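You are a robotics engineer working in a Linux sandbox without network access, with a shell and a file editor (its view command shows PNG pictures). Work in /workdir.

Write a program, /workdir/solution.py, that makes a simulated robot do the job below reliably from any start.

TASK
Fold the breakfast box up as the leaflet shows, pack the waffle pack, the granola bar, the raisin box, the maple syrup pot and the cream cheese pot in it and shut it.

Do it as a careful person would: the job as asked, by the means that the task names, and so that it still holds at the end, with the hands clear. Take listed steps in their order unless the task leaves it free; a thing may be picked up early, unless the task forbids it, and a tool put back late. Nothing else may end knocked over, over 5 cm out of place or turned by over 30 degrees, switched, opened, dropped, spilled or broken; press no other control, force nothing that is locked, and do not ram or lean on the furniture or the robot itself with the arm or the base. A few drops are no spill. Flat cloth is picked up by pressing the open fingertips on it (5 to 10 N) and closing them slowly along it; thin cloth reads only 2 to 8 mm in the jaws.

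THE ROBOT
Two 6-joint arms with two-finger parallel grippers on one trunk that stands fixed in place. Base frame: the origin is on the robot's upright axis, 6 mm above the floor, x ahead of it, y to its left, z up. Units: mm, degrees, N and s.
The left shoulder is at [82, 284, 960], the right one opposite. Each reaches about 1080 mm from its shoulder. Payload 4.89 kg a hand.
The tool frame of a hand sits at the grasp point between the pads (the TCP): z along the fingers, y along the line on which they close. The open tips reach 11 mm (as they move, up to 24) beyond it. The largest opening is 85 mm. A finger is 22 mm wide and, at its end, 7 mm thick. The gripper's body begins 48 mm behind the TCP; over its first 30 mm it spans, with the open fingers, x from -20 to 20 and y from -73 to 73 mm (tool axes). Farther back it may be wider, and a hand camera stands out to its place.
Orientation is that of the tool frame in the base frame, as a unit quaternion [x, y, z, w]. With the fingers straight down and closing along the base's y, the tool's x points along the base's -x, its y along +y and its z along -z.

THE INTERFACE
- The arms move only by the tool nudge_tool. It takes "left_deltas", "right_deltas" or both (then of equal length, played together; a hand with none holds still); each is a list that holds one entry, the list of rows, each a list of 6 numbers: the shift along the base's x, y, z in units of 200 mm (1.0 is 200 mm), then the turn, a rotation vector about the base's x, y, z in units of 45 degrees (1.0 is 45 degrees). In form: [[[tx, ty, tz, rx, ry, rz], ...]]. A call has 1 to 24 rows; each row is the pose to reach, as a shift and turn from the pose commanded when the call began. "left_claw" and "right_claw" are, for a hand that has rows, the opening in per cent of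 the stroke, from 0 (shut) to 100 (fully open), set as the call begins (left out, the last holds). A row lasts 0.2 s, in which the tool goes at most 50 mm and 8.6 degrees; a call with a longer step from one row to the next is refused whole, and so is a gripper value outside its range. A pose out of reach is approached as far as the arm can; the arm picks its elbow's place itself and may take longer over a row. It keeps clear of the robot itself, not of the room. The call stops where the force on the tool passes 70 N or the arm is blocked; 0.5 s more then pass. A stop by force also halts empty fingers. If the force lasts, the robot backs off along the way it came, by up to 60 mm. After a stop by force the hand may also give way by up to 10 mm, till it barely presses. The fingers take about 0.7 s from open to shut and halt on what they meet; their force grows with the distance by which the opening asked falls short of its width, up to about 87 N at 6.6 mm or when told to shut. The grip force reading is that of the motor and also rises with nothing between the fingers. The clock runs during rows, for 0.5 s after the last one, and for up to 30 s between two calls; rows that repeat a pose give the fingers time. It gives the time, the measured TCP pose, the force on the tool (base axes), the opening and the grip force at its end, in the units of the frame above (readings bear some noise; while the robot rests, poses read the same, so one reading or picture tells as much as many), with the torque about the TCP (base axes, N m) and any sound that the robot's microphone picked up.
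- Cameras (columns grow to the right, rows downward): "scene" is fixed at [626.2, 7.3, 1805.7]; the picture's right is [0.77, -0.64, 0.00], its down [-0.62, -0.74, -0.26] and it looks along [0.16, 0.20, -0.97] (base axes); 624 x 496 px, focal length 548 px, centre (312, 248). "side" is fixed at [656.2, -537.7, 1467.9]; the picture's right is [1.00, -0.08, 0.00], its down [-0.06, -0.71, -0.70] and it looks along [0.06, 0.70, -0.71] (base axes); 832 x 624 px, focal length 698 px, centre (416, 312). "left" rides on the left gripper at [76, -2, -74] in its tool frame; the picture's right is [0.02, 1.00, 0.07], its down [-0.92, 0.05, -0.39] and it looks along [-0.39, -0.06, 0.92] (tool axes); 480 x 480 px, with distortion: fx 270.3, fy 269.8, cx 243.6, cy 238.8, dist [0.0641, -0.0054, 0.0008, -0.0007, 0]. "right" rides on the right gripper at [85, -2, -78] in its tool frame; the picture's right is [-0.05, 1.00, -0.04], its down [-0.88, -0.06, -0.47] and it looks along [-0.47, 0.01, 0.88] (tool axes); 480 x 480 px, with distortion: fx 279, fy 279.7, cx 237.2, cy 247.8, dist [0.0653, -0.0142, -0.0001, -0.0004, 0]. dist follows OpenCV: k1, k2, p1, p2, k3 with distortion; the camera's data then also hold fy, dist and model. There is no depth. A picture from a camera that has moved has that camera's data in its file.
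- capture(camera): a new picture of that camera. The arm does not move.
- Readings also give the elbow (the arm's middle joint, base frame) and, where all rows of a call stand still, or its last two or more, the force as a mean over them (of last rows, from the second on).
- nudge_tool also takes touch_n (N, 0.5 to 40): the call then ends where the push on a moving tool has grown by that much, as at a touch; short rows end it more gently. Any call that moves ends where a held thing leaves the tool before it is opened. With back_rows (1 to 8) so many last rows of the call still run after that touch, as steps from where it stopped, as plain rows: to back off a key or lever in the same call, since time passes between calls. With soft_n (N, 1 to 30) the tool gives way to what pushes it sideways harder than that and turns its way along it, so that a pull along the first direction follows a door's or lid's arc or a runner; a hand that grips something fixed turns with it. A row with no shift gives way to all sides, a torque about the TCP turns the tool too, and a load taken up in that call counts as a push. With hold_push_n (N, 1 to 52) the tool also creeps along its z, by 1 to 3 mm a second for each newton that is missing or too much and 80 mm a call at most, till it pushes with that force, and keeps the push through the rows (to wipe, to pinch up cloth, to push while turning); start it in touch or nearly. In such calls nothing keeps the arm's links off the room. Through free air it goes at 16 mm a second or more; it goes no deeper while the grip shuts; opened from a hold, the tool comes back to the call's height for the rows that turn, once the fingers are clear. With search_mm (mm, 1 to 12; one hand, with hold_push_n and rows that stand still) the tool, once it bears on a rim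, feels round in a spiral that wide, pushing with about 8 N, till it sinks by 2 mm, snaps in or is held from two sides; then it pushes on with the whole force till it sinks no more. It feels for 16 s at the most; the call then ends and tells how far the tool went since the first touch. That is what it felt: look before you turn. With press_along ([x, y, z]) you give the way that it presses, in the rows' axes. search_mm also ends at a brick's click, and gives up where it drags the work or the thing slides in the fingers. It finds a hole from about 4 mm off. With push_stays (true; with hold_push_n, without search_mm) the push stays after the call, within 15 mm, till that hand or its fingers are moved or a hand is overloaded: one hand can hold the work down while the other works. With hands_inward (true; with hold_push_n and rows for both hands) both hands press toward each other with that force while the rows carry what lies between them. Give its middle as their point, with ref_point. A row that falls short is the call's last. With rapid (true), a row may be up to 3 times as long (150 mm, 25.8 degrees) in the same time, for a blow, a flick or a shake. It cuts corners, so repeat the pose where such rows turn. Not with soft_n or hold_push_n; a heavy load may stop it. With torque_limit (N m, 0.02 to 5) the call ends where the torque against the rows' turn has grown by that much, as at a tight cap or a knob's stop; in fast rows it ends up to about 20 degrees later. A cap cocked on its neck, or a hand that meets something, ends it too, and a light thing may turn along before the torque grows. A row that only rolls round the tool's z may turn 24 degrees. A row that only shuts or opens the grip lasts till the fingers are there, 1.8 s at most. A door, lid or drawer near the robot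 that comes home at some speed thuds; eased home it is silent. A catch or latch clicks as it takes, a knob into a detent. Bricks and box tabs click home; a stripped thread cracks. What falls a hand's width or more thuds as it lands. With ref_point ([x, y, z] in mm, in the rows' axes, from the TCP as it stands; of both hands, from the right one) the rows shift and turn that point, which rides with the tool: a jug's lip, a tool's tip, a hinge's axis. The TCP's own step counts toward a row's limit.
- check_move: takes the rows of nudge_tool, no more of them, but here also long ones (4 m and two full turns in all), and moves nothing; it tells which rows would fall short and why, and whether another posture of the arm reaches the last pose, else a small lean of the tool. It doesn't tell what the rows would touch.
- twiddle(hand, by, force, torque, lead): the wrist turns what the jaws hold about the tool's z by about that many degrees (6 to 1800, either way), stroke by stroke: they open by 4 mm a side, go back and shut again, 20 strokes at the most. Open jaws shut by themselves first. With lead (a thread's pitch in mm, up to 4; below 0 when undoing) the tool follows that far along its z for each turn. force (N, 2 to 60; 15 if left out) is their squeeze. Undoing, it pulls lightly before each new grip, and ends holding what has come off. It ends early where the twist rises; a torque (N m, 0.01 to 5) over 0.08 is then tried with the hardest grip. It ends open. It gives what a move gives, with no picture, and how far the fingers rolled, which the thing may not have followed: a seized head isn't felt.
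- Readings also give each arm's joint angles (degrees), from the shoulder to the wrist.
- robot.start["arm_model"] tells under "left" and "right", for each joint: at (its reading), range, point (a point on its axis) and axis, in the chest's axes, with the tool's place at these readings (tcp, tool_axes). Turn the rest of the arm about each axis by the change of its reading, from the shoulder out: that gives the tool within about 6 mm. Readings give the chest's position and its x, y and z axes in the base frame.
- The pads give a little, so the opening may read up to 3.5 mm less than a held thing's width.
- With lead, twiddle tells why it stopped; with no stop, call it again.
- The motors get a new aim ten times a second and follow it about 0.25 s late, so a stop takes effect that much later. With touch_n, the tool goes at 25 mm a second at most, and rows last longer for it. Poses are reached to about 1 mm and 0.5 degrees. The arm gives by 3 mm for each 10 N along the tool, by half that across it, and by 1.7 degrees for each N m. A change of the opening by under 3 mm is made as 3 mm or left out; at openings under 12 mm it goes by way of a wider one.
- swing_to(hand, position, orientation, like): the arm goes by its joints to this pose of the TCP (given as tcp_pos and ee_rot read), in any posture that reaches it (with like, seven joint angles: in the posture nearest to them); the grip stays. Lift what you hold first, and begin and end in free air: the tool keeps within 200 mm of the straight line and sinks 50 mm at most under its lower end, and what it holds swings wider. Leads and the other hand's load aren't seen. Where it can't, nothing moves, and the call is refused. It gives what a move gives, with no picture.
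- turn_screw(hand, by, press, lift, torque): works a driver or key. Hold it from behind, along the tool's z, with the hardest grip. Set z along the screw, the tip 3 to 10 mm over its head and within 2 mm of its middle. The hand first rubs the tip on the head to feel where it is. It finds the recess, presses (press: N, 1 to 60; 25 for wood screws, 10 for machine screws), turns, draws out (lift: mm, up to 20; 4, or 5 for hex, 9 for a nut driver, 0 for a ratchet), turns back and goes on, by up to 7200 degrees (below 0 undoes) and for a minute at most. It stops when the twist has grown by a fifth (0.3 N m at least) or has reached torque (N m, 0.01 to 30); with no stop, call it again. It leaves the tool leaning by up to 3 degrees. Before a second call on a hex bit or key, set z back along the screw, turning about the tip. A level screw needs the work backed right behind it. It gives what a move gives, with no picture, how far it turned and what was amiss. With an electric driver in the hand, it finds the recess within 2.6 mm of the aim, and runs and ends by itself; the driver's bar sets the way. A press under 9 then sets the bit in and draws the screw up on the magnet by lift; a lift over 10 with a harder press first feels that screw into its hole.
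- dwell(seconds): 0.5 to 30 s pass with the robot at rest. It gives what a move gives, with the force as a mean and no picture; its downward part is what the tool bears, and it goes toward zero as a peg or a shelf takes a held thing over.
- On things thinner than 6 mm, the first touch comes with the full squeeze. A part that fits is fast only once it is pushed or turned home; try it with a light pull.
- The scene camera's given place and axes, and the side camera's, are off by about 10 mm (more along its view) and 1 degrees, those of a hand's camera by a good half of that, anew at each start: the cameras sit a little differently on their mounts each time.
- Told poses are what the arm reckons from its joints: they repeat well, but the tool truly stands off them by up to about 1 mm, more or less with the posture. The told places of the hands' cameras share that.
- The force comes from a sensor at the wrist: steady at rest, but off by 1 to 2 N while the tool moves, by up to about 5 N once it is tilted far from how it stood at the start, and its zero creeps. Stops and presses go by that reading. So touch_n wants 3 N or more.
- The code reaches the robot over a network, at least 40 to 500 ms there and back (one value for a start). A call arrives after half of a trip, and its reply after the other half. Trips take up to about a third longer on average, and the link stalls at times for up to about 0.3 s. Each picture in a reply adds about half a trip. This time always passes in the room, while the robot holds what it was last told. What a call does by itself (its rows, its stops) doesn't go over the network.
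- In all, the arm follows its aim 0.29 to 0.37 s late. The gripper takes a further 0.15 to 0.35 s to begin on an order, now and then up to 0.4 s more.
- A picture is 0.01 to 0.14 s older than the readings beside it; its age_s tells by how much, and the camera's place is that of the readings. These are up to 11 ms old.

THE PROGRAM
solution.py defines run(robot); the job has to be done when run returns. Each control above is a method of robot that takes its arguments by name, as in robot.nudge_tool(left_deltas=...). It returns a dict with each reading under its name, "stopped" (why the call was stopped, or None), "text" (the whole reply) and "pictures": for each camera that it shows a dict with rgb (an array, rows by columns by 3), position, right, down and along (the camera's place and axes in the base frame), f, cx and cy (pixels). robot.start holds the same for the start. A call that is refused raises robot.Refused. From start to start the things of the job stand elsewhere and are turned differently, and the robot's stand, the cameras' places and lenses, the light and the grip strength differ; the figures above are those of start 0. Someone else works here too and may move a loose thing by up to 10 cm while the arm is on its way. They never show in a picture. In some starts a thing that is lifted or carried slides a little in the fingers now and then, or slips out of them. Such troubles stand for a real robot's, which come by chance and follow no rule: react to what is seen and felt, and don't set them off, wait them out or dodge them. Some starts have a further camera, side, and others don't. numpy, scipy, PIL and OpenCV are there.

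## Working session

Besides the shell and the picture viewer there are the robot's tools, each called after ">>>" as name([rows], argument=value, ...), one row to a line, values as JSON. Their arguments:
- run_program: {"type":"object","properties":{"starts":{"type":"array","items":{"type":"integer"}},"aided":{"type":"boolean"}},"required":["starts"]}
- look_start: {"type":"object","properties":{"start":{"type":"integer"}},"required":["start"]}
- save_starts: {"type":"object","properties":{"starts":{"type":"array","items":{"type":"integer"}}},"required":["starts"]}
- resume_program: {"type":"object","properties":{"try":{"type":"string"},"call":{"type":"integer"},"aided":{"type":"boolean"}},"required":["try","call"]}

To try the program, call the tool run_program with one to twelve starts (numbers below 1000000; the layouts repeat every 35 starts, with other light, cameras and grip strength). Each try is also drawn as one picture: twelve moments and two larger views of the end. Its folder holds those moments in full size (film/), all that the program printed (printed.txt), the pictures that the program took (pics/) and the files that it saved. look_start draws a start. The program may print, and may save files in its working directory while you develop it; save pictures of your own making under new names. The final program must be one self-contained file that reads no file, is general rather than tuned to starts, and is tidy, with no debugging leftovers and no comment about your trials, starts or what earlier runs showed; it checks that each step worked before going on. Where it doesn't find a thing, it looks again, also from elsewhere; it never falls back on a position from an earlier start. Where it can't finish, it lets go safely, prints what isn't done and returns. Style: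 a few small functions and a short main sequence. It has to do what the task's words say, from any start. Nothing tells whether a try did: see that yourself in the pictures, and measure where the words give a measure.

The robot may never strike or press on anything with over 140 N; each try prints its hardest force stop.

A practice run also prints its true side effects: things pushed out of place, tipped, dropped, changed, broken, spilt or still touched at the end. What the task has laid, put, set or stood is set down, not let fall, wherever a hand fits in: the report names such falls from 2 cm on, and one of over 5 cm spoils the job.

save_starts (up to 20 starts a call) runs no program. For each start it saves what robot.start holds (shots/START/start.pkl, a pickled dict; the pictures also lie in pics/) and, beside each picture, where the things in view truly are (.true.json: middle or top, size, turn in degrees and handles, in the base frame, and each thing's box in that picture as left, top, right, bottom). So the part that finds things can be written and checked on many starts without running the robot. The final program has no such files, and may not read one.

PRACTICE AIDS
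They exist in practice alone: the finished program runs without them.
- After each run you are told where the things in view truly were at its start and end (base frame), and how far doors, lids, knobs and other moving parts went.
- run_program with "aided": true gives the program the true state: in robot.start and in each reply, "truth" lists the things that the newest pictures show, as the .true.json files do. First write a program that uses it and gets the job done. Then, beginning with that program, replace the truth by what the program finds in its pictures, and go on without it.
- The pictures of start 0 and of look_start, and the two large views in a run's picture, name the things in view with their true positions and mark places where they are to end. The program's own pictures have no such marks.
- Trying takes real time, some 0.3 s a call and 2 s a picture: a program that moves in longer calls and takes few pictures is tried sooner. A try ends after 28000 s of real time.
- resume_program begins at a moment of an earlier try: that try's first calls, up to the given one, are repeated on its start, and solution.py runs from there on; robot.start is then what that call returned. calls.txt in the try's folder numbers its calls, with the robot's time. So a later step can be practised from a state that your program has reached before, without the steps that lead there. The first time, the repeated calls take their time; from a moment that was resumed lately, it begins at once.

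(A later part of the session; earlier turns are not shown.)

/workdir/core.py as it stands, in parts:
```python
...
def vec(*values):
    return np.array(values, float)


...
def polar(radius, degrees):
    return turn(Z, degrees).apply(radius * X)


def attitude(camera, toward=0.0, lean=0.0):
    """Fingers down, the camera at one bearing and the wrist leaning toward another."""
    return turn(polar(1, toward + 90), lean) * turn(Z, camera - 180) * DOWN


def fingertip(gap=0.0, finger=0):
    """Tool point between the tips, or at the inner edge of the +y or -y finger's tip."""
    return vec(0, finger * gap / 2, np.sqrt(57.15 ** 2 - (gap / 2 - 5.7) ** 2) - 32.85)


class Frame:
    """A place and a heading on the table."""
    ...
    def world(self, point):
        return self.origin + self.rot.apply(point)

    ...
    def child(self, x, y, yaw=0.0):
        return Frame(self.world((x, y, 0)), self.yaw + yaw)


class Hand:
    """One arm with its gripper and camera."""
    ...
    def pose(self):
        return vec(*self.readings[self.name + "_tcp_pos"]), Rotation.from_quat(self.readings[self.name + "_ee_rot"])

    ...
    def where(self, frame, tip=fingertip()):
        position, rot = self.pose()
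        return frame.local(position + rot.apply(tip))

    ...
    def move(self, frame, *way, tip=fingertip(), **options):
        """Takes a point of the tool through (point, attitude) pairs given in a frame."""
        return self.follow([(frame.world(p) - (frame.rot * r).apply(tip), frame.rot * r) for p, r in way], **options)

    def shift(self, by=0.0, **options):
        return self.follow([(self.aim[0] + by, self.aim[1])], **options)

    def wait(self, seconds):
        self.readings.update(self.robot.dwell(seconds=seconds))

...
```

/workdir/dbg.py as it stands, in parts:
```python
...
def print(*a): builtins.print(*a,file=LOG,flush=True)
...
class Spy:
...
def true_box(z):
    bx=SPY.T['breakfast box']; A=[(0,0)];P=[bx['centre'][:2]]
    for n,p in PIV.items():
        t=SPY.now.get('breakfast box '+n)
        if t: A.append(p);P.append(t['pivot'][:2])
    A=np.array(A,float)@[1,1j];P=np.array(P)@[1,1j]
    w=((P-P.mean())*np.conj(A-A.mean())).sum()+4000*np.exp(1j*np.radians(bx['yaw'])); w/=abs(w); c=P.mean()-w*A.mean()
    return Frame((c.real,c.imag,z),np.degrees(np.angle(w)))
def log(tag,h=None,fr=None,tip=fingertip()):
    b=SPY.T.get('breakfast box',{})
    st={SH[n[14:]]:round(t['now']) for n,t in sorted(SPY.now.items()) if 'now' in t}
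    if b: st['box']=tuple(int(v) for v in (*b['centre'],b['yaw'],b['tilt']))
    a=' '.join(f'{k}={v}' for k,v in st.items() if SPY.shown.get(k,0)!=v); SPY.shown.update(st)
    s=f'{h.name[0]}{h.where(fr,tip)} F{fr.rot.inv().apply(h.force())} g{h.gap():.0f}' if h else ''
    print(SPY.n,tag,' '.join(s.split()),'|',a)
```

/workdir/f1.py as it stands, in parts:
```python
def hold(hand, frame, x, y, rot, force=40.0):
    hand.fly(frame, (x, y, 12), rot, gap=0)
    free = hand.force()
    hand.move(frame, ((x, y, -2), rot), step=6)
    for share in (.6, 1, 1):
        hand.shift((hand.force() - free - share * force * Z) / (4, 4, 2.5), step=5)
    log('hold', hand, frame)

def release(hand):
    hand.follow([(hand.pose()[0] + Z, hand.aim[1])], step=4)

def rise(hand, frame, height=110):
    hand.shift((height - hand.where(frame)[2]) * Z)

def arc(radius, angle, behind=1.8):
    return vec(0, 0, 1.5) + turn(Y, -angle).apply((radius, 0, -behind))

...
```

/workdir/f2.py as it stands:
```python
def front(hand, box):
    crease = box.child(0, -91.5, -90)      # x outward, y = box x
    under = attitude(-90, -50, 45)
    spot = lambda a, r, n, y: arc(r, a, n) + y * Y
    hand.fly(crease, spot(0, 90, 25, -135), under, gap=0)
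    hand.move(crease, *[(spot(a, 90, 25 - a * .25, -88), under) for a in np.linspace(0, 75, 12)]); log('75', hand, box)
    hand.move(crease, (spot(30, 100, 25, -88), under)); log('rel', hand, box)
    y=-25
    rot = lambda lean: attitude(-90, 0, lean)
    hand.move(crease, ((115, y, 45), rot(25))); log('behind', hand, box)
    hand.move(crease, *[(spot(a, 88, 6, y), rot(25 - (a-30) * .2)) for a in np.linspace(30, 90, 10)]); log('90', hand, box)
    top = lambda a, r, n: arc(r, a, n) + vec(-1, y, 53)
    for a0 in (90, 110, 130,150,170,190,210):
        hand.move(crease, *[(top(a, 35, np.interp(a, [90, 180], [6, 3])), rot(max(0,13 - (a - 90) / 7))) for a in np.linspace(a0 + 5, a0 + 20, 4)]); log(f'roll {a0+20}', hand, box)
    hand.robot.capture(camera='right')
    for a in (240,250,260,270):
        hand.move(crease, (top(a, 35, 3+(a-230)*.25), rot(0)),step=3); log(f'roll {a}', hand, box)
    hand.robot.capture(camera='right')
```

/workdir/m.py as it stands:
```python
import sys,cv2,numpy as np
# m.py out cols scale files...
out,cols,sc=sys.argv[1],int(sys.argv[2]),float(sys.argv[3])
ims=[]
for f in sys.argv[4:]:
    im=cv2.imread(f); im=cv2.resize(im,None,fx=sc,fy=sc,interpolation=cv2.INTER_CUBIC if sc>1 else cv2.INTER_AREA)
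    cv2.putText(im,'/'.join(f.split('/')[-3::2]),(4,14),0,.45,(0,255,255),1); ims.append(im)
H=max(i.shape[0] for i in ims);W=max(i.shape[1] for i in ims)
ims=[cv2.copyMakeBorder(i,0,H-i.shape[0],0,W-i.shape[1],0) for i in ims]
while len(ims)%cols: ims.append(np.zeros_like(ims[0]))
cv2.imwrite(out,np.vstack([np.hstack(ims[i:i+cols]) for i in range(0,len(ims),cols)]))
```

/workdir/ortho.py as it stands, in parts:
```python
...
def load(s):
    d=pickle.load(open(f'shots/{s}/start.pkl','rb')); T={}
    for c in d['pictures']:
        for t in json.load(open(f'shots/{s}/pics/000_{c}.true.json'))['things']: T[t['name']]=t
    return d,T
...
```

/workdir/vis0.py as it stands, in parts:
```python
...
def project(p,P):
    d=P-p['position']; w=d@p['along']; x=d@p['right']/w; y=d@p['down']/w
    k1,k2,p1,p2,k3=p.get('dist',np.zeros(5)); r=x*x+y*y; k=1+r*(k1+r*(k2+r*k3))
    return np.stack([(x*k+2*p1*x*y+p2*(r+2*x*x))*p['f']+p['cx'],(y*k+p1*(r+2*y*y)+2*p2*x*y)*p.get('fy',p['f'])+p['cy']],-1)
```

```bash
cd /workdir && ./lg | cut -c1-170; ./lp 4 2 0.7
```

```text
8 hold r[ -0.2 -84.8 4.4] F[ 1.4 -0.1 19.3] g0 | FW=90 IW=87 lw=103 LS=90 flap=71 rw=103 RS=90 WT=92 box=(640, 109, 736, 3, 0)
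11 grip l[-92.6 252.6 25.1] F[-2.4 1.5 -0.5] g3 | lw=90 box=(641, 109, 736, 3, 0)
12 bw 10 l[-92.3 246.4 52.3] F[-2.1 3.6 -1. ] g3 | BW=6 LID=4 box=(641, 109, 737, 3, 1)
13 bw 20 l[-92.2 236. 78.2] F[-3.1 5.6 -0.9] g3 | BW=11 LID=8 box=(641, 109, 738, 3, 2)
14 bw 40 l[-92.3 201.1 121.5] F[-2.9 5.4 0.1] g3 | BW=34 lw=91 LID=6 box=(642, 109, 737, 3, 1)
15 bw 65 l[-92.6 139.2 156.2] F[-2.5 4.1 -0.6] g3 | BW=62 LID=3 box=(642, 109, 736, 3, 0)
20 rel l[-91.3 226.7 200. ] F[ 0.2 0.2 -0.7] g40 | lw=90 LID=-1 rbe=87
22 behind l[ 0.6 296.8 34.9] F[-0.8 0.1 -0.5] g0 | 
23 90 l[ 0.8 98.5 206. ] F[-1. 0.7 -0.4] g0 | LID=9 box=(642, 109, 737, 3, 1)
24 lid 20 l[ 0.9 48. 190.3] F[-0.1 1. 0.9] g0 | LID=18 box=(642, 109, 736, 3, 0)
25 lid 40 l[ 0.6 4.9 164.5] F[-0.8 1.1 0.8] g0 | LID=38
26 lid 50 l[ 0.4 -12.3 146.8] F[ 0.3 1.4 -0.1] g0 | LID=48
27 lid 60 l[ 0.4 -26.1 126.3] F[0. 0.6 0.7] g0 | LID=58
29 R away r[ -0. -139.4 69.6] F[ 1.7 -0.3 -1.6] g0 | BW=90 LID=56 box=(642, 95, 736, 4, 0)
31 75 l[ 1.3 -39.4 91.3] F[0.4 0.5 0.4] g0 | LID=73
33 rel l[ 0.6 15. 167.4] F[ 0.1 -0.1 -0.3] g0 | BW=71 LID=54 rbe=88
34 beh l[ 0.8 131.8 38.9] F[-0. -0.1 -0.1] g0 | BW=48 lbe=87 LID=41 rbe=87
36 backing l[ 0.7 98.9 39.7] F[-0. 0.9 0.3] g0 | BW=53 rw=102 box=(642, 78, 736, 4, 0)
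37 over r[ 0.3 -110.5 189.4] F[ 0.2 -0.1 0.6] g85 | BW=51 box=(642, 77, 736, 4, 0)
38 cr 50 L[-0.1  0.3 -0.5] r[ -0.5 -105. 148.8] F[ 0.6 -0.1 0.9] g85 | box=(643, 77, 736, 4, 0)
39 cr 60 L[-0.1  0.4 -0.2] r[ -0. -105.5 119.7] F[0.4 0.7 0.4] g85 | 
40 cr 70 L[-0.1  0.4 -0.4] r[ -0.2 -105.3 96.2] F[0.4 0.1 0.2] g85 | 
41 cr 71 L[-0.2  0.1 -0.6] r[ 0.3 -89.9 88.8] F[-0.2 0.7 0.5] g85 | 
42 cr 72 L[ 0.   0.2 -0.4] r[ 0.1 -79. 83.2] F[0.3 0.1 0.5] g85 | 
44 cr 75 L[-0.1  0.3 -0.3] r[ 0.3 -79.4 77.9] F[0.1 0.4 0.9] g85 | 
45 cr 78 L[ 0.3  0.3 -0.6] r[ 0.3 -80.5 73.9] F[-0.8 0.7 0.8] g85 | 
46 cr 82 L[ 0.1  0.1 -0.4] r[ 0.1 -84.4 68.1] F[0.2 0.6 0.6] g85 | 
47 cr 86 L[-0.2  0.4 -0.1] r[ -0.2 -90. 62. ] F[0.2 0.2 0.5] g85 | 
48 cr 89 L[ 0.1  0.1 -0.6] r[ 0.3 -110.2 58.2] F[0.3 0.8 0.1] g85 | 
49 cr 91 L[ 0.1  0.1 -0.6] r[ 0.8 -110.3 53.4] F[0.2 0.3 0.3] g85 | 
50 cr 92 L[ 0.   0.3 -0.5] r[ 0.6 -110.1 51.7] F[0.1 0.8 1.1] g85 | box=(643, 76, 736, 4, 0)
52 free r[ 0.4 -67.7 149.4] F[0.2 0.4 0.7] g85 | 
53 w r[ 0.5 -67.6 149.4] F[0.4 0.3 0.7] g85 | 
54 unback l[ 0.9 132.2 39. ] F[ 0.2 -0.8 -0.4] g0 | BW=50
55 w r[ 0.5 -67.6 149.4] F[0.3 0.5 0.6] g85 | 
```

View /workdir/v/a.png

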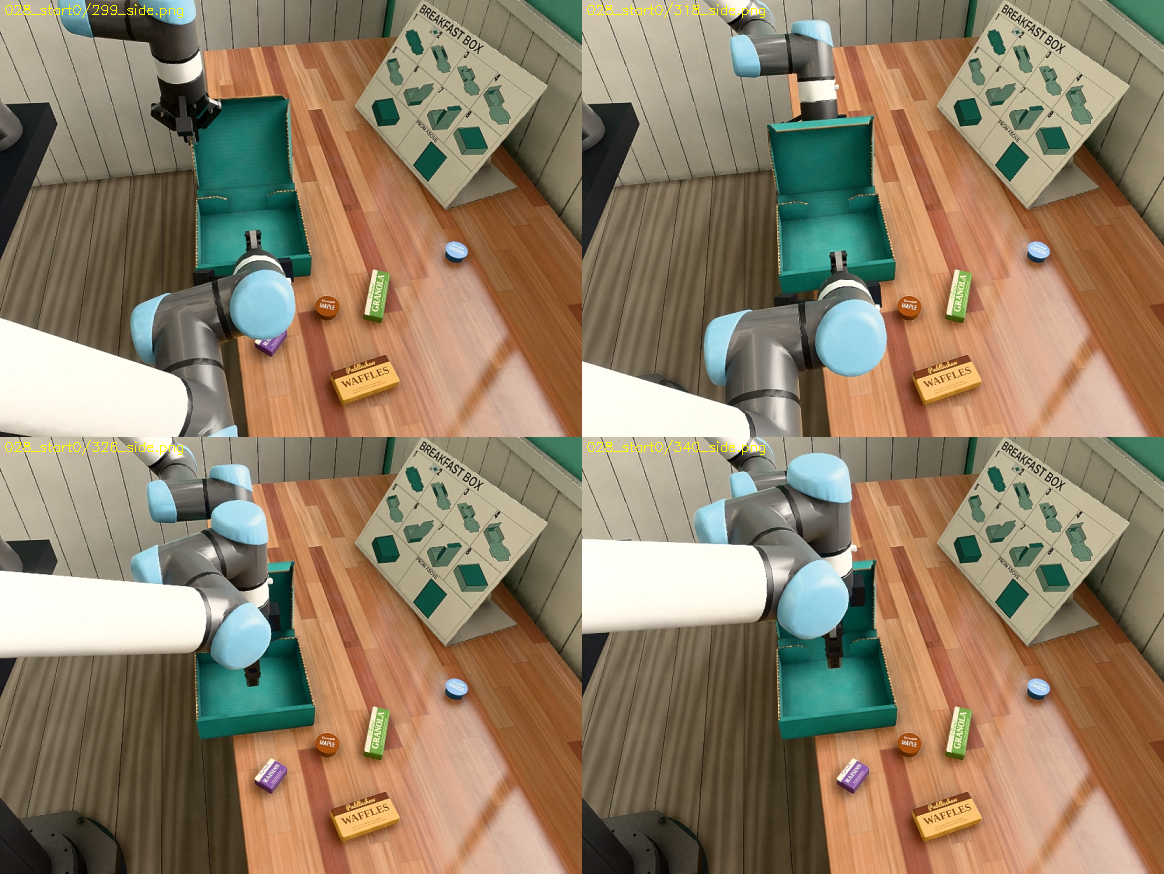

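```bash
cd /workdir
cat > g3.py <<'EOF'
def run(robot):
    robot=Spy(robot); rd=dict(robot.start); L,R=Hand(robot,'left',rd),Hand(robot,'right',rd)
    z=734.1; R.wait(.5); box=true_box(z); hand=L
    crease = box.child(0, 91.5, 90)
    rot = lambda lean: attitude(90, 0, lean)
    lid = lambda a, r, n: arc(r, 90+a, n) + 53.1*Z
    tip=fingertip(85,-1)
    at=lambda a:(lid(a,72,np.interp(a,[0,60,90],[4.5,2,1.5])),rot(np.interp(a,[0,55,72,90],[48,48,33,20])))
    hand.move(crease,(lid(0,80,45),rot(48))); hand.shift(gap=85); hand.wait(.5); log('open',hand,box,tip)
    for a0,a1 in ((0,10),(10,20),(20,40),(40,60)):
        hand.move(crease,*[at(a) for a in np.linspace(a0,a1,5)],tip=tip); log(f'lid {a1} {hand.where(box,fingertip(85,1))}',hand,box,tip)
    ra=attitude(180,-90,50)
    release(R); R.move(box,((0,-125,72),ra)); log('R away',R,box)
    hand.move(crease,at(72),tip=tip); log(f'72 {hand.where(box,fingertip(85,1))}',hand,box,tip)
    for y,zz in ((-105,80),(-92,74),(-80,71)):
        R.move(box,((0,y,zz),ra),step=5); log('tuck',R,box)
    robot.capture(camera='right')
    for a in (75,78):
        hand.move(crease,at(a),tip=tip,step=2); log(f'{a} {hand.where(box,fingertip(85,1))}',hand,box,tip)
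    R.move(box,((0,-110,66),ra),((0,-101,35),ra)); log('back',R,box)
    for a in (82,86,90,93):
        hand.move(crease,at(a),tip=tip,step=2); log(f'{a} {hand.where(box,fingertip(85,1))}',hand,box,tip)
    robot.capture(camera='right')
    hand.wait(7); hand.shift(vec(0,15,15)); rise(hand,box,200); log('free',hand,box); R.wait(10); log('w',R,box)
    robot.capture(camera='side')
    R.shift(vec(0,-20,0)); hold(R,Frame(box.world((0,0,53)),box.yaw),0,-65,attitude(180,-90,20),25); release(R); rise(R,box,200); R.wait(10); log('w',R,box)
    robot.capture(camera='right')
EOF
cat core.py dbg.py f1.py f2.py g3.py > solution.py
```

```text
(no output)
```

>>> resume_program(try="028_start0", call=256, aided=true)

```text
start 0: the program ran to its end; ended at 598 s after 38 calls; force stops 0; side effects: bb box lid is still touched; picture: runs/029_start0/film.png
truly, at the start (base frame, mm): breakfast box middle [710.0, 246.0, 736.0], turned 6.0 degrees; waffle pack middle [809.0, -193.0, 744.0], turned 14.0 degrees; breakfast box inside top [709.0, 248.0, 737.0], turned 6.0 degrees; granola bar middle [861.0, -39.0, 743.0], turned 70.0 degrees; raisin box middle [667.0, -111.0, 744.0], turned 52.0 degrees; maple syrup pot middle [768.0, -60.0, 743.0], turned -18.0 degrees; cream cheese pot middle [1035.0, 48.0, 743.0], turned -37.0 degrees; breakfast box back wall middle [698.0, 364.0, 736.0], turned to -0.0 degrees (shut 90.0, open 0.0); breakfast box lid middle [687.0, 477.0, 736.0], turned to 0.0 degrees (shut 90.0, open 0.0); breakfast box left back ear middle [571.0, 351.0, 736.0], turned to 0.0 degrees (shut 90.0, open 0.0); breakfast box left lid wing middle [570.0, 469.0, 736.0], turned to 0.0 degrees (shut 90.0, open 0.0); breakfast box right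 back ear middle [826.0, 376.0, 736.0], turned to 0.0 degrees (shut 90.0, open 0.0); breakfast box right lid wing middle [804.0, 491.0, 736.0], turned to 0.0 degrees (shut 90.0, open 0.0); breakfast box left side middle [582.0, 234.0, 736.0], turned to 0.0 degrees (shut 90.0, open 0.0); breakfast box lid flap middle [677.0, 585.0, 736.0], turned to 0.0 degrees (shut 90.0, open 0.0); breakfast box right side middle [837.0, 259.0, 736.0], turned to 0.0 degrees (shut 90.0, open 0.0)
truly, at the end (base frame, mm): breakfast box middle [643.0, 91.0, 736.0], turned 2.0 degrees; waffle pack middle [809.0, -193.0, 744.0], turned 14.0 degrees; breakfast box inside top [643.0, 93.0, 737.0], turned 2.0 degrees; granola bar middle [861.0, -39.0, 743.0], turned 70.0 degrees; raisin box middle [667.0, -111.0, 744.0], turned 52.0 degrees; maple syrup pot middle [768.0, -60.0, 743.0], turned -18.0 degrees; cream cheese pot middle [1035.0, 48.0, 743.0], turned -37.0 degrees; breakfast box lid flap middle [639.0, 201.0, 952.0], turned to 72.0 degrees (shut 90.0, open 0.0); breakfast box lid middle [639.0, 221.0, 859.0], turned to 45.9 degrees (shut 90.0, open 0.0); breakfast box right lid wing middle [732.0, 205.0, 863.0], turned to 102.3 degrees (shut 90.0, open 0.0); breakfast box left lid wing middle [543.0, 197.0, 863.0], turned to 90.4 degrees (shut 90.0, open 0.0); breakfast box wall top middle [647.0, 3.0, 788.0], turned to 94.9 degrees (shut 90.0, open 0.0); breakfast box inner wall middle [646.0, 6.0, 762.0], turned to 84.3 degrees (shut 90.0, open 0.0); breakfast box back wall middle [639.0, 202.0, 754.0], turned to 43.7 degrees (shut 90.0, open 0.0); breakfast box front wall middle [647.0, -1.0, 762.0], turned to 89.5 degrees (shut 90.0, open 0.0); breakfast box left back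 ear middle [568.0, 178.0, 762.0], turned to 86.9 degrees (shut 90.0, open 0.0)
truly, parts that move: breakfast box back wall turns from 90 (shut) to 0 (open) degrees: -0 at the start, -0.1 to 90.5 on the way, 43.7 at the end; breakfast box lid turns from 90 (shut) to 0 (open) degrees: 0 at the start, -0.7 to 74 on the way, 45.9 at the end; breakfast box left back ear turns from 90 (shut) to 0 (open) degrees: 0 at the start, 0 to 90 on the way, 86.9 at the end; breakfast box left lid wing turns from 90 (shut) to 0 (open) degrees: 0 at the start, 0 to 102.9 on the way, 90.4 at the end; breakfast box right back ear turns from 90 (shut) to 0 (open) degrees: 0 at the start, 0 to 90 on the way, 89.3 at the end; breakfast box right lid wing turns from 90 (shut) to 0 (open) degrees: 0 at the start, 0 to 102.8 on the way, 102.3 at the end; breakfast box left side turns from 90 (shut) to 0 (open) degrees: 0 at the start, 0 to 90 on the way, 89.9 at the end; breakfast box lid flap turns from 90 (shut) to 0 (open) degrees: 0 at the start, 0 to 110.8 on the way, 72 at the end
```

```bash
cd /workdir && ./lg | cut -c1-170; ./lp 4 2 0.7
```

```text
4 open l[ -0.5 117.5 175. ] F[-0.7 0.3 -0.3] g85 | BW=78 FW=90 IW=87 lw=90 LID=6 flap=71 rw=103 RS=90 WT=93 box=(642, 109, 736, 3, 0)
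5 lid 10 [  0.1 139.8  63.4] l[ 0.1 83. 126.6] F[-0. 1.2 0.1] g85 | BW=90 IW=86 lbe=90 LID=9 rbe=90
6 lid 20 [  0.2 127.4  60.6] l[ -0. 70.6 123.8] F[0.5 2.6 0.7] g85 | LID=18
7 lid 40 [ -0.2 104.2  48.8] l[ -0.2 47.4 112. ] F[0.5 2.1 0.5] g85 | LID=38
8 lid 60 [-0.2 91.4 34.2] l[ 0.1 30.2 93.2] F[-2.3 1.6 1.2] g85 | LID=58
10 R away r[ -1.7 -124.7 63.2] F[ 1.5 -0.1 -1. ] g0 | BW=89 LID=52 box=(642, 92, 736, 2, 0)
11 72 [ 0.3 94.1 33. ] l[ 0.6 23. 79.6] F[-1. -0.8 2.3] g85 | BW=90 LID=64 box=(642, 91, 736, 2, 0)
12 tuck r[ -0.3 -105.6 80.1] F[ 1.9 -2.2 -2.1] g0 | LID=62 flap=75
13 tuck r[ -0.1 -92.5 74. ] F[ 1. -2.5 -1.9] g0 | flap=95
14 tuck r[ -0.1 -80.6 71.4] F[ 3.3 -2.4 -3. ] g0 | LID=61 flap=110
16 75 [ 0.8 95.4 36.8] l[ 0.8 23.3 81.8] F[-2. 3.6 14.6] g86 | lfe=90 LID=62 flap=111
17 78 [ 1.1 95.6 38.2] l[ 0.8 22.3 81.2] F[-4.1 3.3 21.7] g86 | 
18 back r[ -0.4 -102.4 56.9] F[-10.1 -7.6 47.6] g0 | IW=85 LID=68 flap=84 WT=94
19 82 [ 0.5 96.6 36.2] l[ 0.7 21.2 75.3] F[ 0.4 2.9 16.1] g86 | 
20 86 [ 0.9 96.6 38.4] l[ 0.8 19.7 74.6] F[-2.9 2.5 25.2] g86 | BW=86 lbe=89 LID=74 flap=78 rbe=89
21 90 [ 1.1 98.2 41.1] l[ 0.9 19.9 74.1] F[-2. 2.7 34. ] g86 | 
22 93 [ 1.2 98.1 40.2] l[ 1. 20.2 74. ] F[-4.6 4.2 42.4] g86 | 
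26 free l[ 0.5 69.3 195.2] F[ 0.1 -0.3 -0.1] g85 | LS=90 LID=43 flap=72 rw=102 box=(643, 91, 736, 2, 0)
27 w r[ 0.4 -102. 56.9] F[-7.9 -5.2 46.7] g0 | 
34 hold r[ 0.2 -65.1 -28.1] F[0.7 0.5 0.1] g0 | IW=84 LID=46 WT=95
37 w r[ 0.1 -65.3 200.1] F[ 0.7 0.2 -0.4] g0 | BW=44 lbe=87
```

View /workdir/v/a.png

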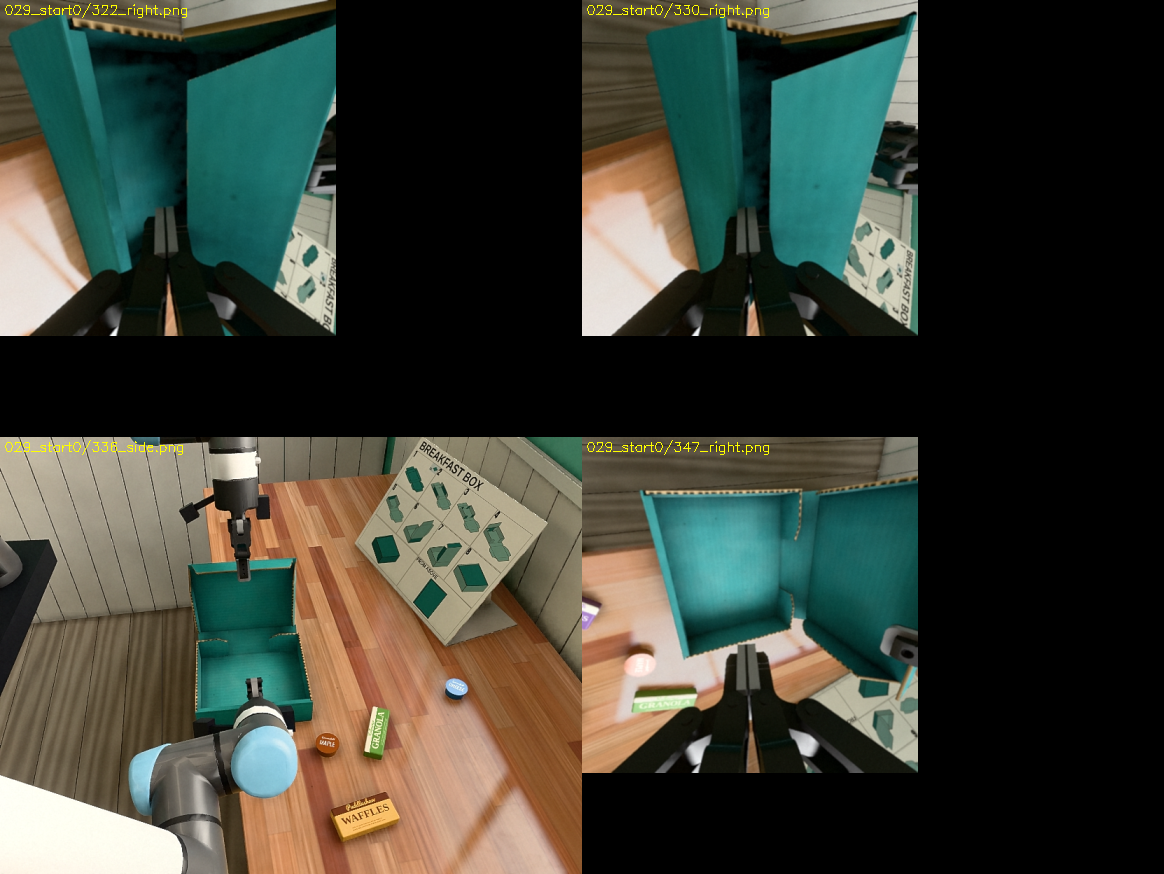

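```bash
cd /workdir && python3 - <<'EOF'
s=open('g3.py').read()
s=s.replace("""    at=lambda a:(lid(a,72,np.interp(a,[0,60,90],[4.5,2,1.5])),rot(np.interp(a,[0,55,72,90],[48,48,33,20])))
""","""    def at(a):
        p=lid(a,72,np.interp(a,[0,60,90],[4.5,1,1])); return p,rot(min(48,np.degrees(np.arccos((2.5-p[0])/85))))
""")
s=s.replace("release(R); R.move(box,((0,-125,72),ra))","R.shift(18*Z,step=5); R.aim=R.pose(); log('up',R,box); R.move(box,((0,-125,72),ra))")
s=s.replace("((0,-110,66),ra),((0,-101,35),ra)","((0,-120,70),ra),((0,-120,35),ra),((0,-101,35),ra)")
open('g3.py','w').write(s)
EOF
cat core.py dbg.py f1.py f2.py g3.py > solution.py
```

```text
(no output)
```

>>> resume_program(try="028_start0", call=256, aided=true)

```text
start 0: the program ran to its end; ended at 597 s after 38 calls; force stops 0; side effects: none; picture: runs/030_start0/film.png
truly, at the start (base frame, mm): breakfast box middle [710.0, 246.0, 736.0], turned 6.0 degrees; waffle pack middle [809.0, -193.0, 744.0], turned 14.0 degrees; breakfast box inside top [709.0, 248.0, 737.0], turned 6.0 degrees; granola bar middle [861.0, -39.0, 743.0], turned 70.0 degrees; raisin box middle [667.0, -111.0, 744.0], turned 52.0 degrees; maple syrup pot middle [768.0, -60.0, 743.0], turned -18.0 degrees; cream cheese pot middle [1035.0, 48.0, 743.0], turned -37.0 degrees; breakfast box back wall middle [698.0, 364.0, 736.0], turned to -0.0 degrees (shut 90.0, open 0.0); breakfast box lid middle [687.0, 477.0, 736.0], turned to 0.0 degrees (shut 90.0, open 0.0); breakfast box left back ear middle [571.0, 351.0, 736.0], turned to 0.0 degrees (shut 90.0, open 0.0); breakfast box left lid wing middle [570.0, 469.0, 736.0], turned to 0.0 degrees (shut 90.0, open 0.0); breakfast box right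 back ear middle [826.0, 376.0, 736.0], turned to 0.0 degrees (shut 90.0, open 0.0); breakfast box right lid wing middle [804.0, 491.0, 736.0], turned to 0.0 degrees (shut 90.0, open 0.0); breakfast box left side middle [582.0, 234.0, 736.0], turned to 0.0 degrees (shut 90.0, open 0.0); breakfast box lid flap middle [677.0, 585.0, 736.0], turned to 0.0 degrees (shut 90.0, open 0.0); breakfast box right side middle [837.0, 259.0, 736.0], turned to 0.0 degrees (shut 90.0, open 0.0)
truly, at the end (base frame, mm): breakfast box middle [642.0, 107.0, 736.0], turned 3.0 degrees; waffle pack middle [809.0, -193.0, 744.0], turned 14.0 degrees; breakfast box inside top [641.0, 108.0, 737.0], turned 3.0 degrees; granola bar middle [861.0, -39.0, 743.0], turned 70.0 degrees; raisin box middle [667.0, -111.0, 744.0], turned 52.0 degrees; maple syrup pot middle [768.0, -60.0, 743.0], turned -18.0 degrees; cream cheese pot middle [1035.0, 48.0, 743.0], turned -37.0 degrees; breakfast box wall top middle [646.0, 18.0, 789.0], turned to 92.7 degrees (shut 90.0, open 0.0); breakfast box lid middle [641.0, 114.0, 785.0], turned to 94.4 degrees (shut 90.0, open 0.0); breakfast box back wall middle [637.0, 199.0, 762.0], turned to 87.8 degrees (shut 90.0, open 0.0); breakfast box inner wall middle [646.0, 22.0, 762.0], turned to 86.5 degrees (shut 90.0, open 0.0); breakfast box front wall middle [646.0, 15.0, 762.0], turned to 89.5 degrees (shut 90.0, open 0.0); breakfast box lid flap middle [645.0, 27.0, 760.0], turned to 85.4 degrees (shut 90.0, open 0.0); breakfast box left back ear middle [565.0, 192.0, 762.0], turned to 89.5 degrees (shut 90.0, open 0.0); breakfast box right lid wing middle [734.0, 116.0, 765.0], turned to 102.3 degrees (shut 90.0, open 0.0); breakfast box left lid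 wing middle [545.0, 106.0, 764.0], turned to 90.4 degrees (shut 90.0, open 0.0)
truly, parts that move: breakfast box back wall turns from 90 (shut) to 0 (open) degrees: -0 at the start, -0 to 90.5 on the way, 87.8 at the end; breakfast box lid turns from 90 (shut) to 0 (open) degrees: 0 at the start, 0 to 94.5 on the way, 94.4 at the end; breakfast box left back ear turns from 90 (shut) to 0 (open) degrees: 0 at the start, 0 to 90 on the way, 89.5 at the end; breakfast box left lid wing turns from 90 (shut) to 0 (open) degrees: 0 at the start, 0 to 90.4 on the way, 90.4 at the end; breakfast box right back ear turns from 90 (shut) to 0 (open) degrees: 0 at the start, 0 to 90 on the way, 89.5 at the end; breakfast box right lid wing turns from 90 (shut) to 0 (open) degrees: 0 at the start, 0 to 102.7 on the way, 102.3 at the end; breakfast box left side turns from 90 (shut) to 0 (open) degrees: 0 at the start, 0 to 90 on the way, 90 at the end; breakfast box lid flap turns from 90 (shut) to 0 (open) degrees: 0 at the start, 0 to 107.1 on the way, 85.4 at the end
```

```bash
cd /workdir && ./lg | cut -c1-170; ./lp 4 2 0.6
```

```text
4 open l[ -0. 117.2 175.1] F[-0.5 0.3 -0.6] g85 | BW=78 FW=90 IW=87 lw=90 LID=6 flap=71 rw=103 RS=90 WT=93 box=(642, 109, 737, 3, 1)
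5 lid 10 [ -0.2 139.1  63.4] l[ -0. 82.3 126.6] F[ 0.4 1.5 -0.4] g85 | BW=90 IW=86 lbe=90 LID=9 rbe=90 box=(642, 109, 736, 3, 0)
6 lid 20 [ -0.1 127.1  60.4] l[ 0.2 70.4 123.7] F[-0.4 1.8 0.2] g86 | LID=18
7 lid 40 [ -0.1 104.1  48.4] l[ 0.1 47.4 111.7] F[-0.3 2.2 0.7] g86 | LID=38
8 lid 60 [-0.3 93.8 35.6] l[-0.1 29.9 91.6] F[0.6 1.5 0.9] g85 | LID=59
9 up r[ -1.7 -83.6 66.9] F[ 2.1 -0.4 -1.3] g0 | 
10 R away r[ 0.5 -125.1 72.2] F[ 1.7 -0.4 -0.6] g0 | box=(642, 108, 736, 3, 0)
11 72 [ 0.1 93.9 30.5] l[ 0.3 23.5 78.1] F[-0.7 0.6 1.4] g85 | LID=70 box=(642, 107, 736, 3, 0)
12 tuck r[ 0.7 -105. 80.3] F[ 1.4 -0.5 -1.2] g0 | 
13 tuck r[ 0.2 -92.3 74.6] F[ 2.1 -1.5 -0.8] g0 | flap=87
14 tuck r[ 0.5 -80.7 71.3] F[ 2.2 -2.3 -1.5] g0 | LID=71 flap=104
16 75 [ 0.1 94.  30.2] l[ 0.2 22.6 76.3] F[-0.6 1.5 4.2] g85 | lfe=90 LID=72 flap=106
17 78 [-0.1 93.4 28.4] l[-0.1 21.3 73.4] F[-0.5 2.6 5.6] g86 | LID=74 flap=107
18 back r[ 0.5 -101. 35. ] F[ 1.5 -0.9 -0.7] g0 | LID=75 flap=96
19 82 [-0.3 93.9 22.7] l[-0.1 20.5 65.5] F[0.5 0.1 2.1] g85 | LID=82 flap=95
20 86 [-0.1 93.5 19.2] l[-0.1 19.6 61.1] F[0.2 0.1 2.1] g85 | LID=85 flap=94
21 90 [-0.  93.7 15.3] l[ 0. 19.4 56.6] F[ 0.3 -0. 1.8] g85 | BW=89 LID=89 flap=90
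22 93 [-0.3 94.  10.6] l[-0.3 19.7 51.9] F[-0.3 -0.3 2.6] g85 | LID=93 flap=87
26 free l[ 0.3 64.8 200.2] F[-0.1 -0.5 -0.2] g85 | LS=90 LID=94 flap=86
27 w r[ 0.5 -101.1 35. ] F[ 1.6 -0.6 -1. ] g0 | 
34 hold r[ 0.8 -65. -2.9] F[-2.1 -1.2 25.9] g0 | flap=85 rw=102
37 w r[ 1.3 -65.3 199.8] F[ 0.7 0.6 -1.1] g0 | BW=88
```

View /workdir/v/a.png

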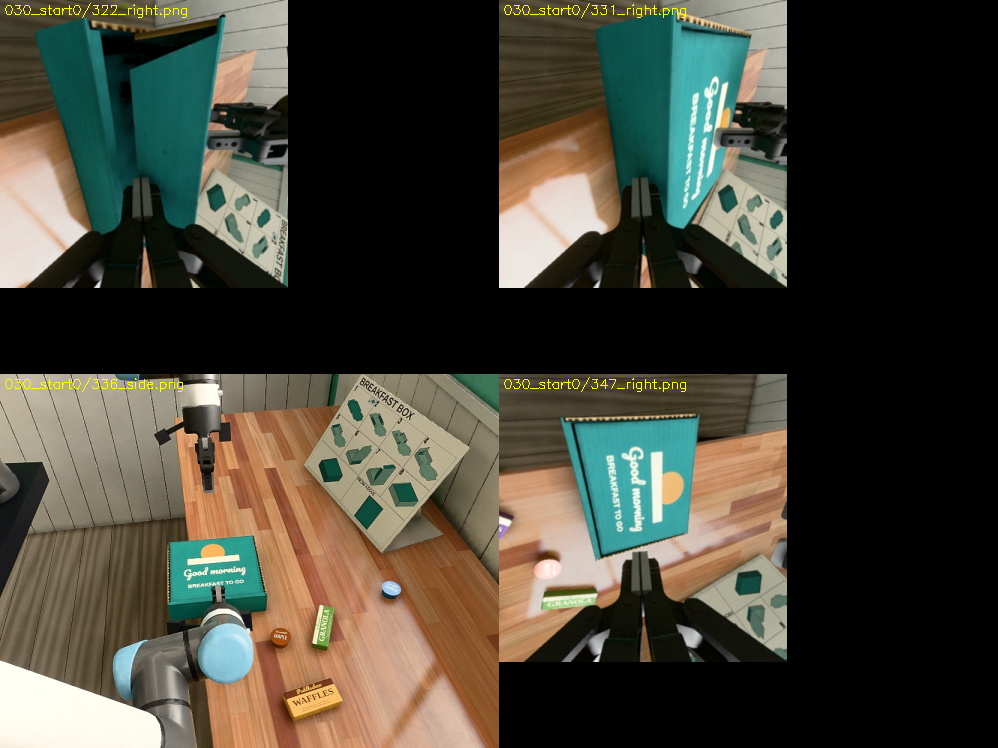

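```bash
cd /workdir && cp g3.py g3_shut.py
cat ortho.py vis0.py; cat > t2.py <<'EOF'
from core import *
from ortho import load
import pickle
def slack(name,p,rot):
    s=1 if name=='left' else -1
    z=rot.apply(Z); w=p-242*z-vec(60,420*s,960)
    ahead=np.degrees(np.arctan2(w[1],w[0])+s*np.arcsin(133/np.hypot(*w[:2])))
    n=polar(1,ahead+90); a=np.cross(z,n); a/=np.linalg.norm(a)
    return 817-np.linalg.norm(w-(w@n)*n-100*a)
if __name__=='__main__':
    st,_=load(0)
    for k,v in st['arm_model']['left'].items(): print(k,v)
    for s in range(35):
        st,T=load(s); out=[]
        for n in ('waffle pack','granola bar','raisin box','maple syrup pot','cream cheese pot'):
            c=vec(*T[n]['centre']); r=[]
            for h in ('right','left'):
                d=vec(60,420 if h=='left' else -420,0)-c; b=np.degrees(np.arctan2(d[1],d[0]))
                ok=[l for l in range(0,80,5) if slack(h,c-attitude(180,b,l).apply((0,0,14)),attitude(180,b,l))>5]
                r.append(ok[0] if ok else 99)
            if r[0]>0: out.append(f"{n[:3]}({c[0]:.0f},{c[1]:.0f},{T[n]['yaw']:.0f})R{r[0]}L{r[1]}")
        print(s,*out)
EOF
python3 t2.py
```

```text
import pickle,cv2,numpy as np,json,os
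def load(s):
    d=pickle.load(open(f'shots/{s}/start.pkl','rb')); T={}
    for c in d['pictures']:
        for t in json.load(open(f'shots/{s}/pics/000_{c}.true.json'))['things']: T[t['name']]=t
    return d,T
if __name__=='__main__':
  ims=[]
  for s in range(35):
    d,T=load(s); p=d['pictures']['scene']; z=T['breakfast box']['centre'][2]
    xs=np.arange(1250,450,-4.);ys=np.arange(750,-550,-4.)
    P=np.stack(list(np.meshgrid(xs,ys,indexing='ij'))+[np.full((len(xs),len(ys)),z)],-1)-p['position']
    w=P@p['along'];u=P@p['right']/w*p['f']+p['cx'];v=P@p['down']/w*p['f']+p['cy']
    im=cv2.remap(p['rgb'][:,:,::-1],u.astype('f'),v.astype('f'),1)
    for y0 in (420,-420): cv2.circle(im,(int((750-y0)/4),int((1250-60)/4)),225,(255,255,255),1)
    cv2.putText(im,str(s),(5,20),0,.7,(0,255,255),2); ims.append(im)
  ims.append(ims[0]*0)
  cv2.imwrite('v/a.png',np.vstack([np.hstack(ims[i:i+6]) for i in range(0,36,6)]))
  for s in (0,35,70,2,37,72,107,14,49,84,33,68,103,1001,1002,1003,1004,1005,1006,1007,1008,1009,1010,1011):
    d,T=load(s); print(s,s%35,list(d['pictures']),T['breakfast box']['centre'],T['breakfast box']['yaw'],T['breakfast box']['size'],T['waffle pack']['centre'],T['waffle pack']['size'])
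import numpy as np,cv2,json
def loadpic(f):
    p=json.load(open(f[:-4]+'.json')); p={k:(np.array(v) if isinstance(v,list) else v) for k,v in p.items()}
    p['rgb']=cv2.imread(f)[:,:,::-1].copy(); return p
def project(p,P):
    d=P-p['position']; w=d@p['along']; x=d@p['right']/w; y=d@p['down']/w
    k1,k2,p1,p2,k3=p.get('dist',np.zeros(5)); r=x*x+y*y; k=1+r*(k1+r*(k2+r*k3))
    return np.stack([(x*k+2*p1*x*y+p2*(r+2*x*x))*p['f']+p['cx'],(y*k+p1*(r+2*y*y)+2*p2*x*y)*p.get('fy',p['f'])+p['cy']],-1)
at [-9.26, 16.67, 0.0, 88.77, 105.43, 89.99, -9.3]
range [[-170.0, 170.0], [-95.0, 112.0], [0.0, 0.0], [2.0, 164.0], [-66.0, 273.0], [-170.0, 170.0], [-175.0, 175.0]]
point [[60.0, 420.0, 0.0], [82.2, 283.8, 0.0], [82.2, 283.8, 0.0], [181.4, 432.7, 407.1], [554.4, 493.5, 302.8], [574.8, 368.2, 302.8], [673.5, 384.3, 202.8]]
axis [[0.0, 0.0, -1.0], [-0.1609, 0.987, 0.0], [0.0, 0.0, 0.0], [-0.1609, 0.987, 0.0], [0.1609, -0.987, 0.0], [0.987, 0.1609, 0.0], [0.0, 0.0002, 1.0]]
slides [False, False, False, False, False, False, False]
tcp [673.5, 384.2, 60.8]
tool_axes [[-1.0, 0.0006, 0.0], [0.0006, 1.0, -0.0002], [0.0, -0.0002, -1.0]]
0 cre(1035,48,-37)R99L35
1 waf(998,97,124)R50L20
2
3 gra(965,-111,-8)R10L35
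4 gra(1017,18,-105)R40L35 map(917,49,-124)R15L5
5
6 map(910,16,117)R10L5 cre(992,-8,172)R25L30
7
8 map(901,-6,-105)R5L5
9
10 waf(970,-6,-82)R20L25
11 waf(1004,-169,-174)R15L99 gra(985,-31,-102)R25L30 cre(939,61,-107)R20L10
12 rai(949,-71,99)R10L25 cre(929,49,-66)R20L10
13
14 cre(1013,70,-10)R50L25
15 waf(1039,-36,124)R40L99 rai(973,-228,-57)R5L99
16 waf(1006,-248,-68)R10L99
17
18 rai(1019,-79,15)R25L99
19 gra(941,-130,14)R5L35
20
21 cre(1021,-183,-80)R20L99
22 waf(999,35,-146)R35L25
23 waf(941,-138,-1)R5L35
24
25 gra(1034,-103,-3)R30L99
26 gra(929,-68,142)R5L20
27 waf(1001,-108,-36)R20L99
28 gra(1019,-66,-55)R30L99
29 gra(969,-107,124)R10L40 cre(1047,-163,73)R25L99
30 waf(970,31,47)R25L20 rai(1015,-125,43)R20L99
31 waf(981,-98,101)R15L40
32 gra(1022,-215,149)R15L99
33
34 waf(962,-221,53)R5L99
```

```bash
cd /workdir && cat > t3.py <<'EOF'
from ortho import load
from vis0 import *
import sys
def ortho(p,z,x0,x1,y0,y1,res):
    xs=np.arange(x1,x0,-res);ys=np.arange(y1,y0,-res)
    P=np.stack(list(np.meshgrid(xs,ys,indexing='ij'))+[np.full((len(xs),len(ys)),z)],-1)
    uv=project({k:(np.array(v) if isinstance(v,list) else v) for k,v in p.items()},P).astype('f')
    return cv2.remap(p['rgb'][:,:,::-1],uv,None,cv2.INTER_CUBIC)
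if __name__=='__main__':
    ims=[]
    for s in list(range(1,35,2))+[1001,1002,1003]:
        d,T=load(s); im=ortho(d['pictures']['scene'],T['breakfast box']['centre'][2],500,1130,-480,300,2.)
        cv2.putText(im,str(s),(5,20),0,.7,(0,255,255),2); ims.append(im)
    cv2.imwrite('v/a.png',np.vstack([np.hstack(ims[i:i+5]) for i in range(0,20,5)]))
EOF
python3 t3.py; python3 m.py v/b.png 6 0.65 $(for s in 1 3 5 7 9 11 13 15 17 19 21 23 25 27 29 31 33 1001; do echo shots/$s/pics/000_right.png; done)
```

```text
(no output)
```

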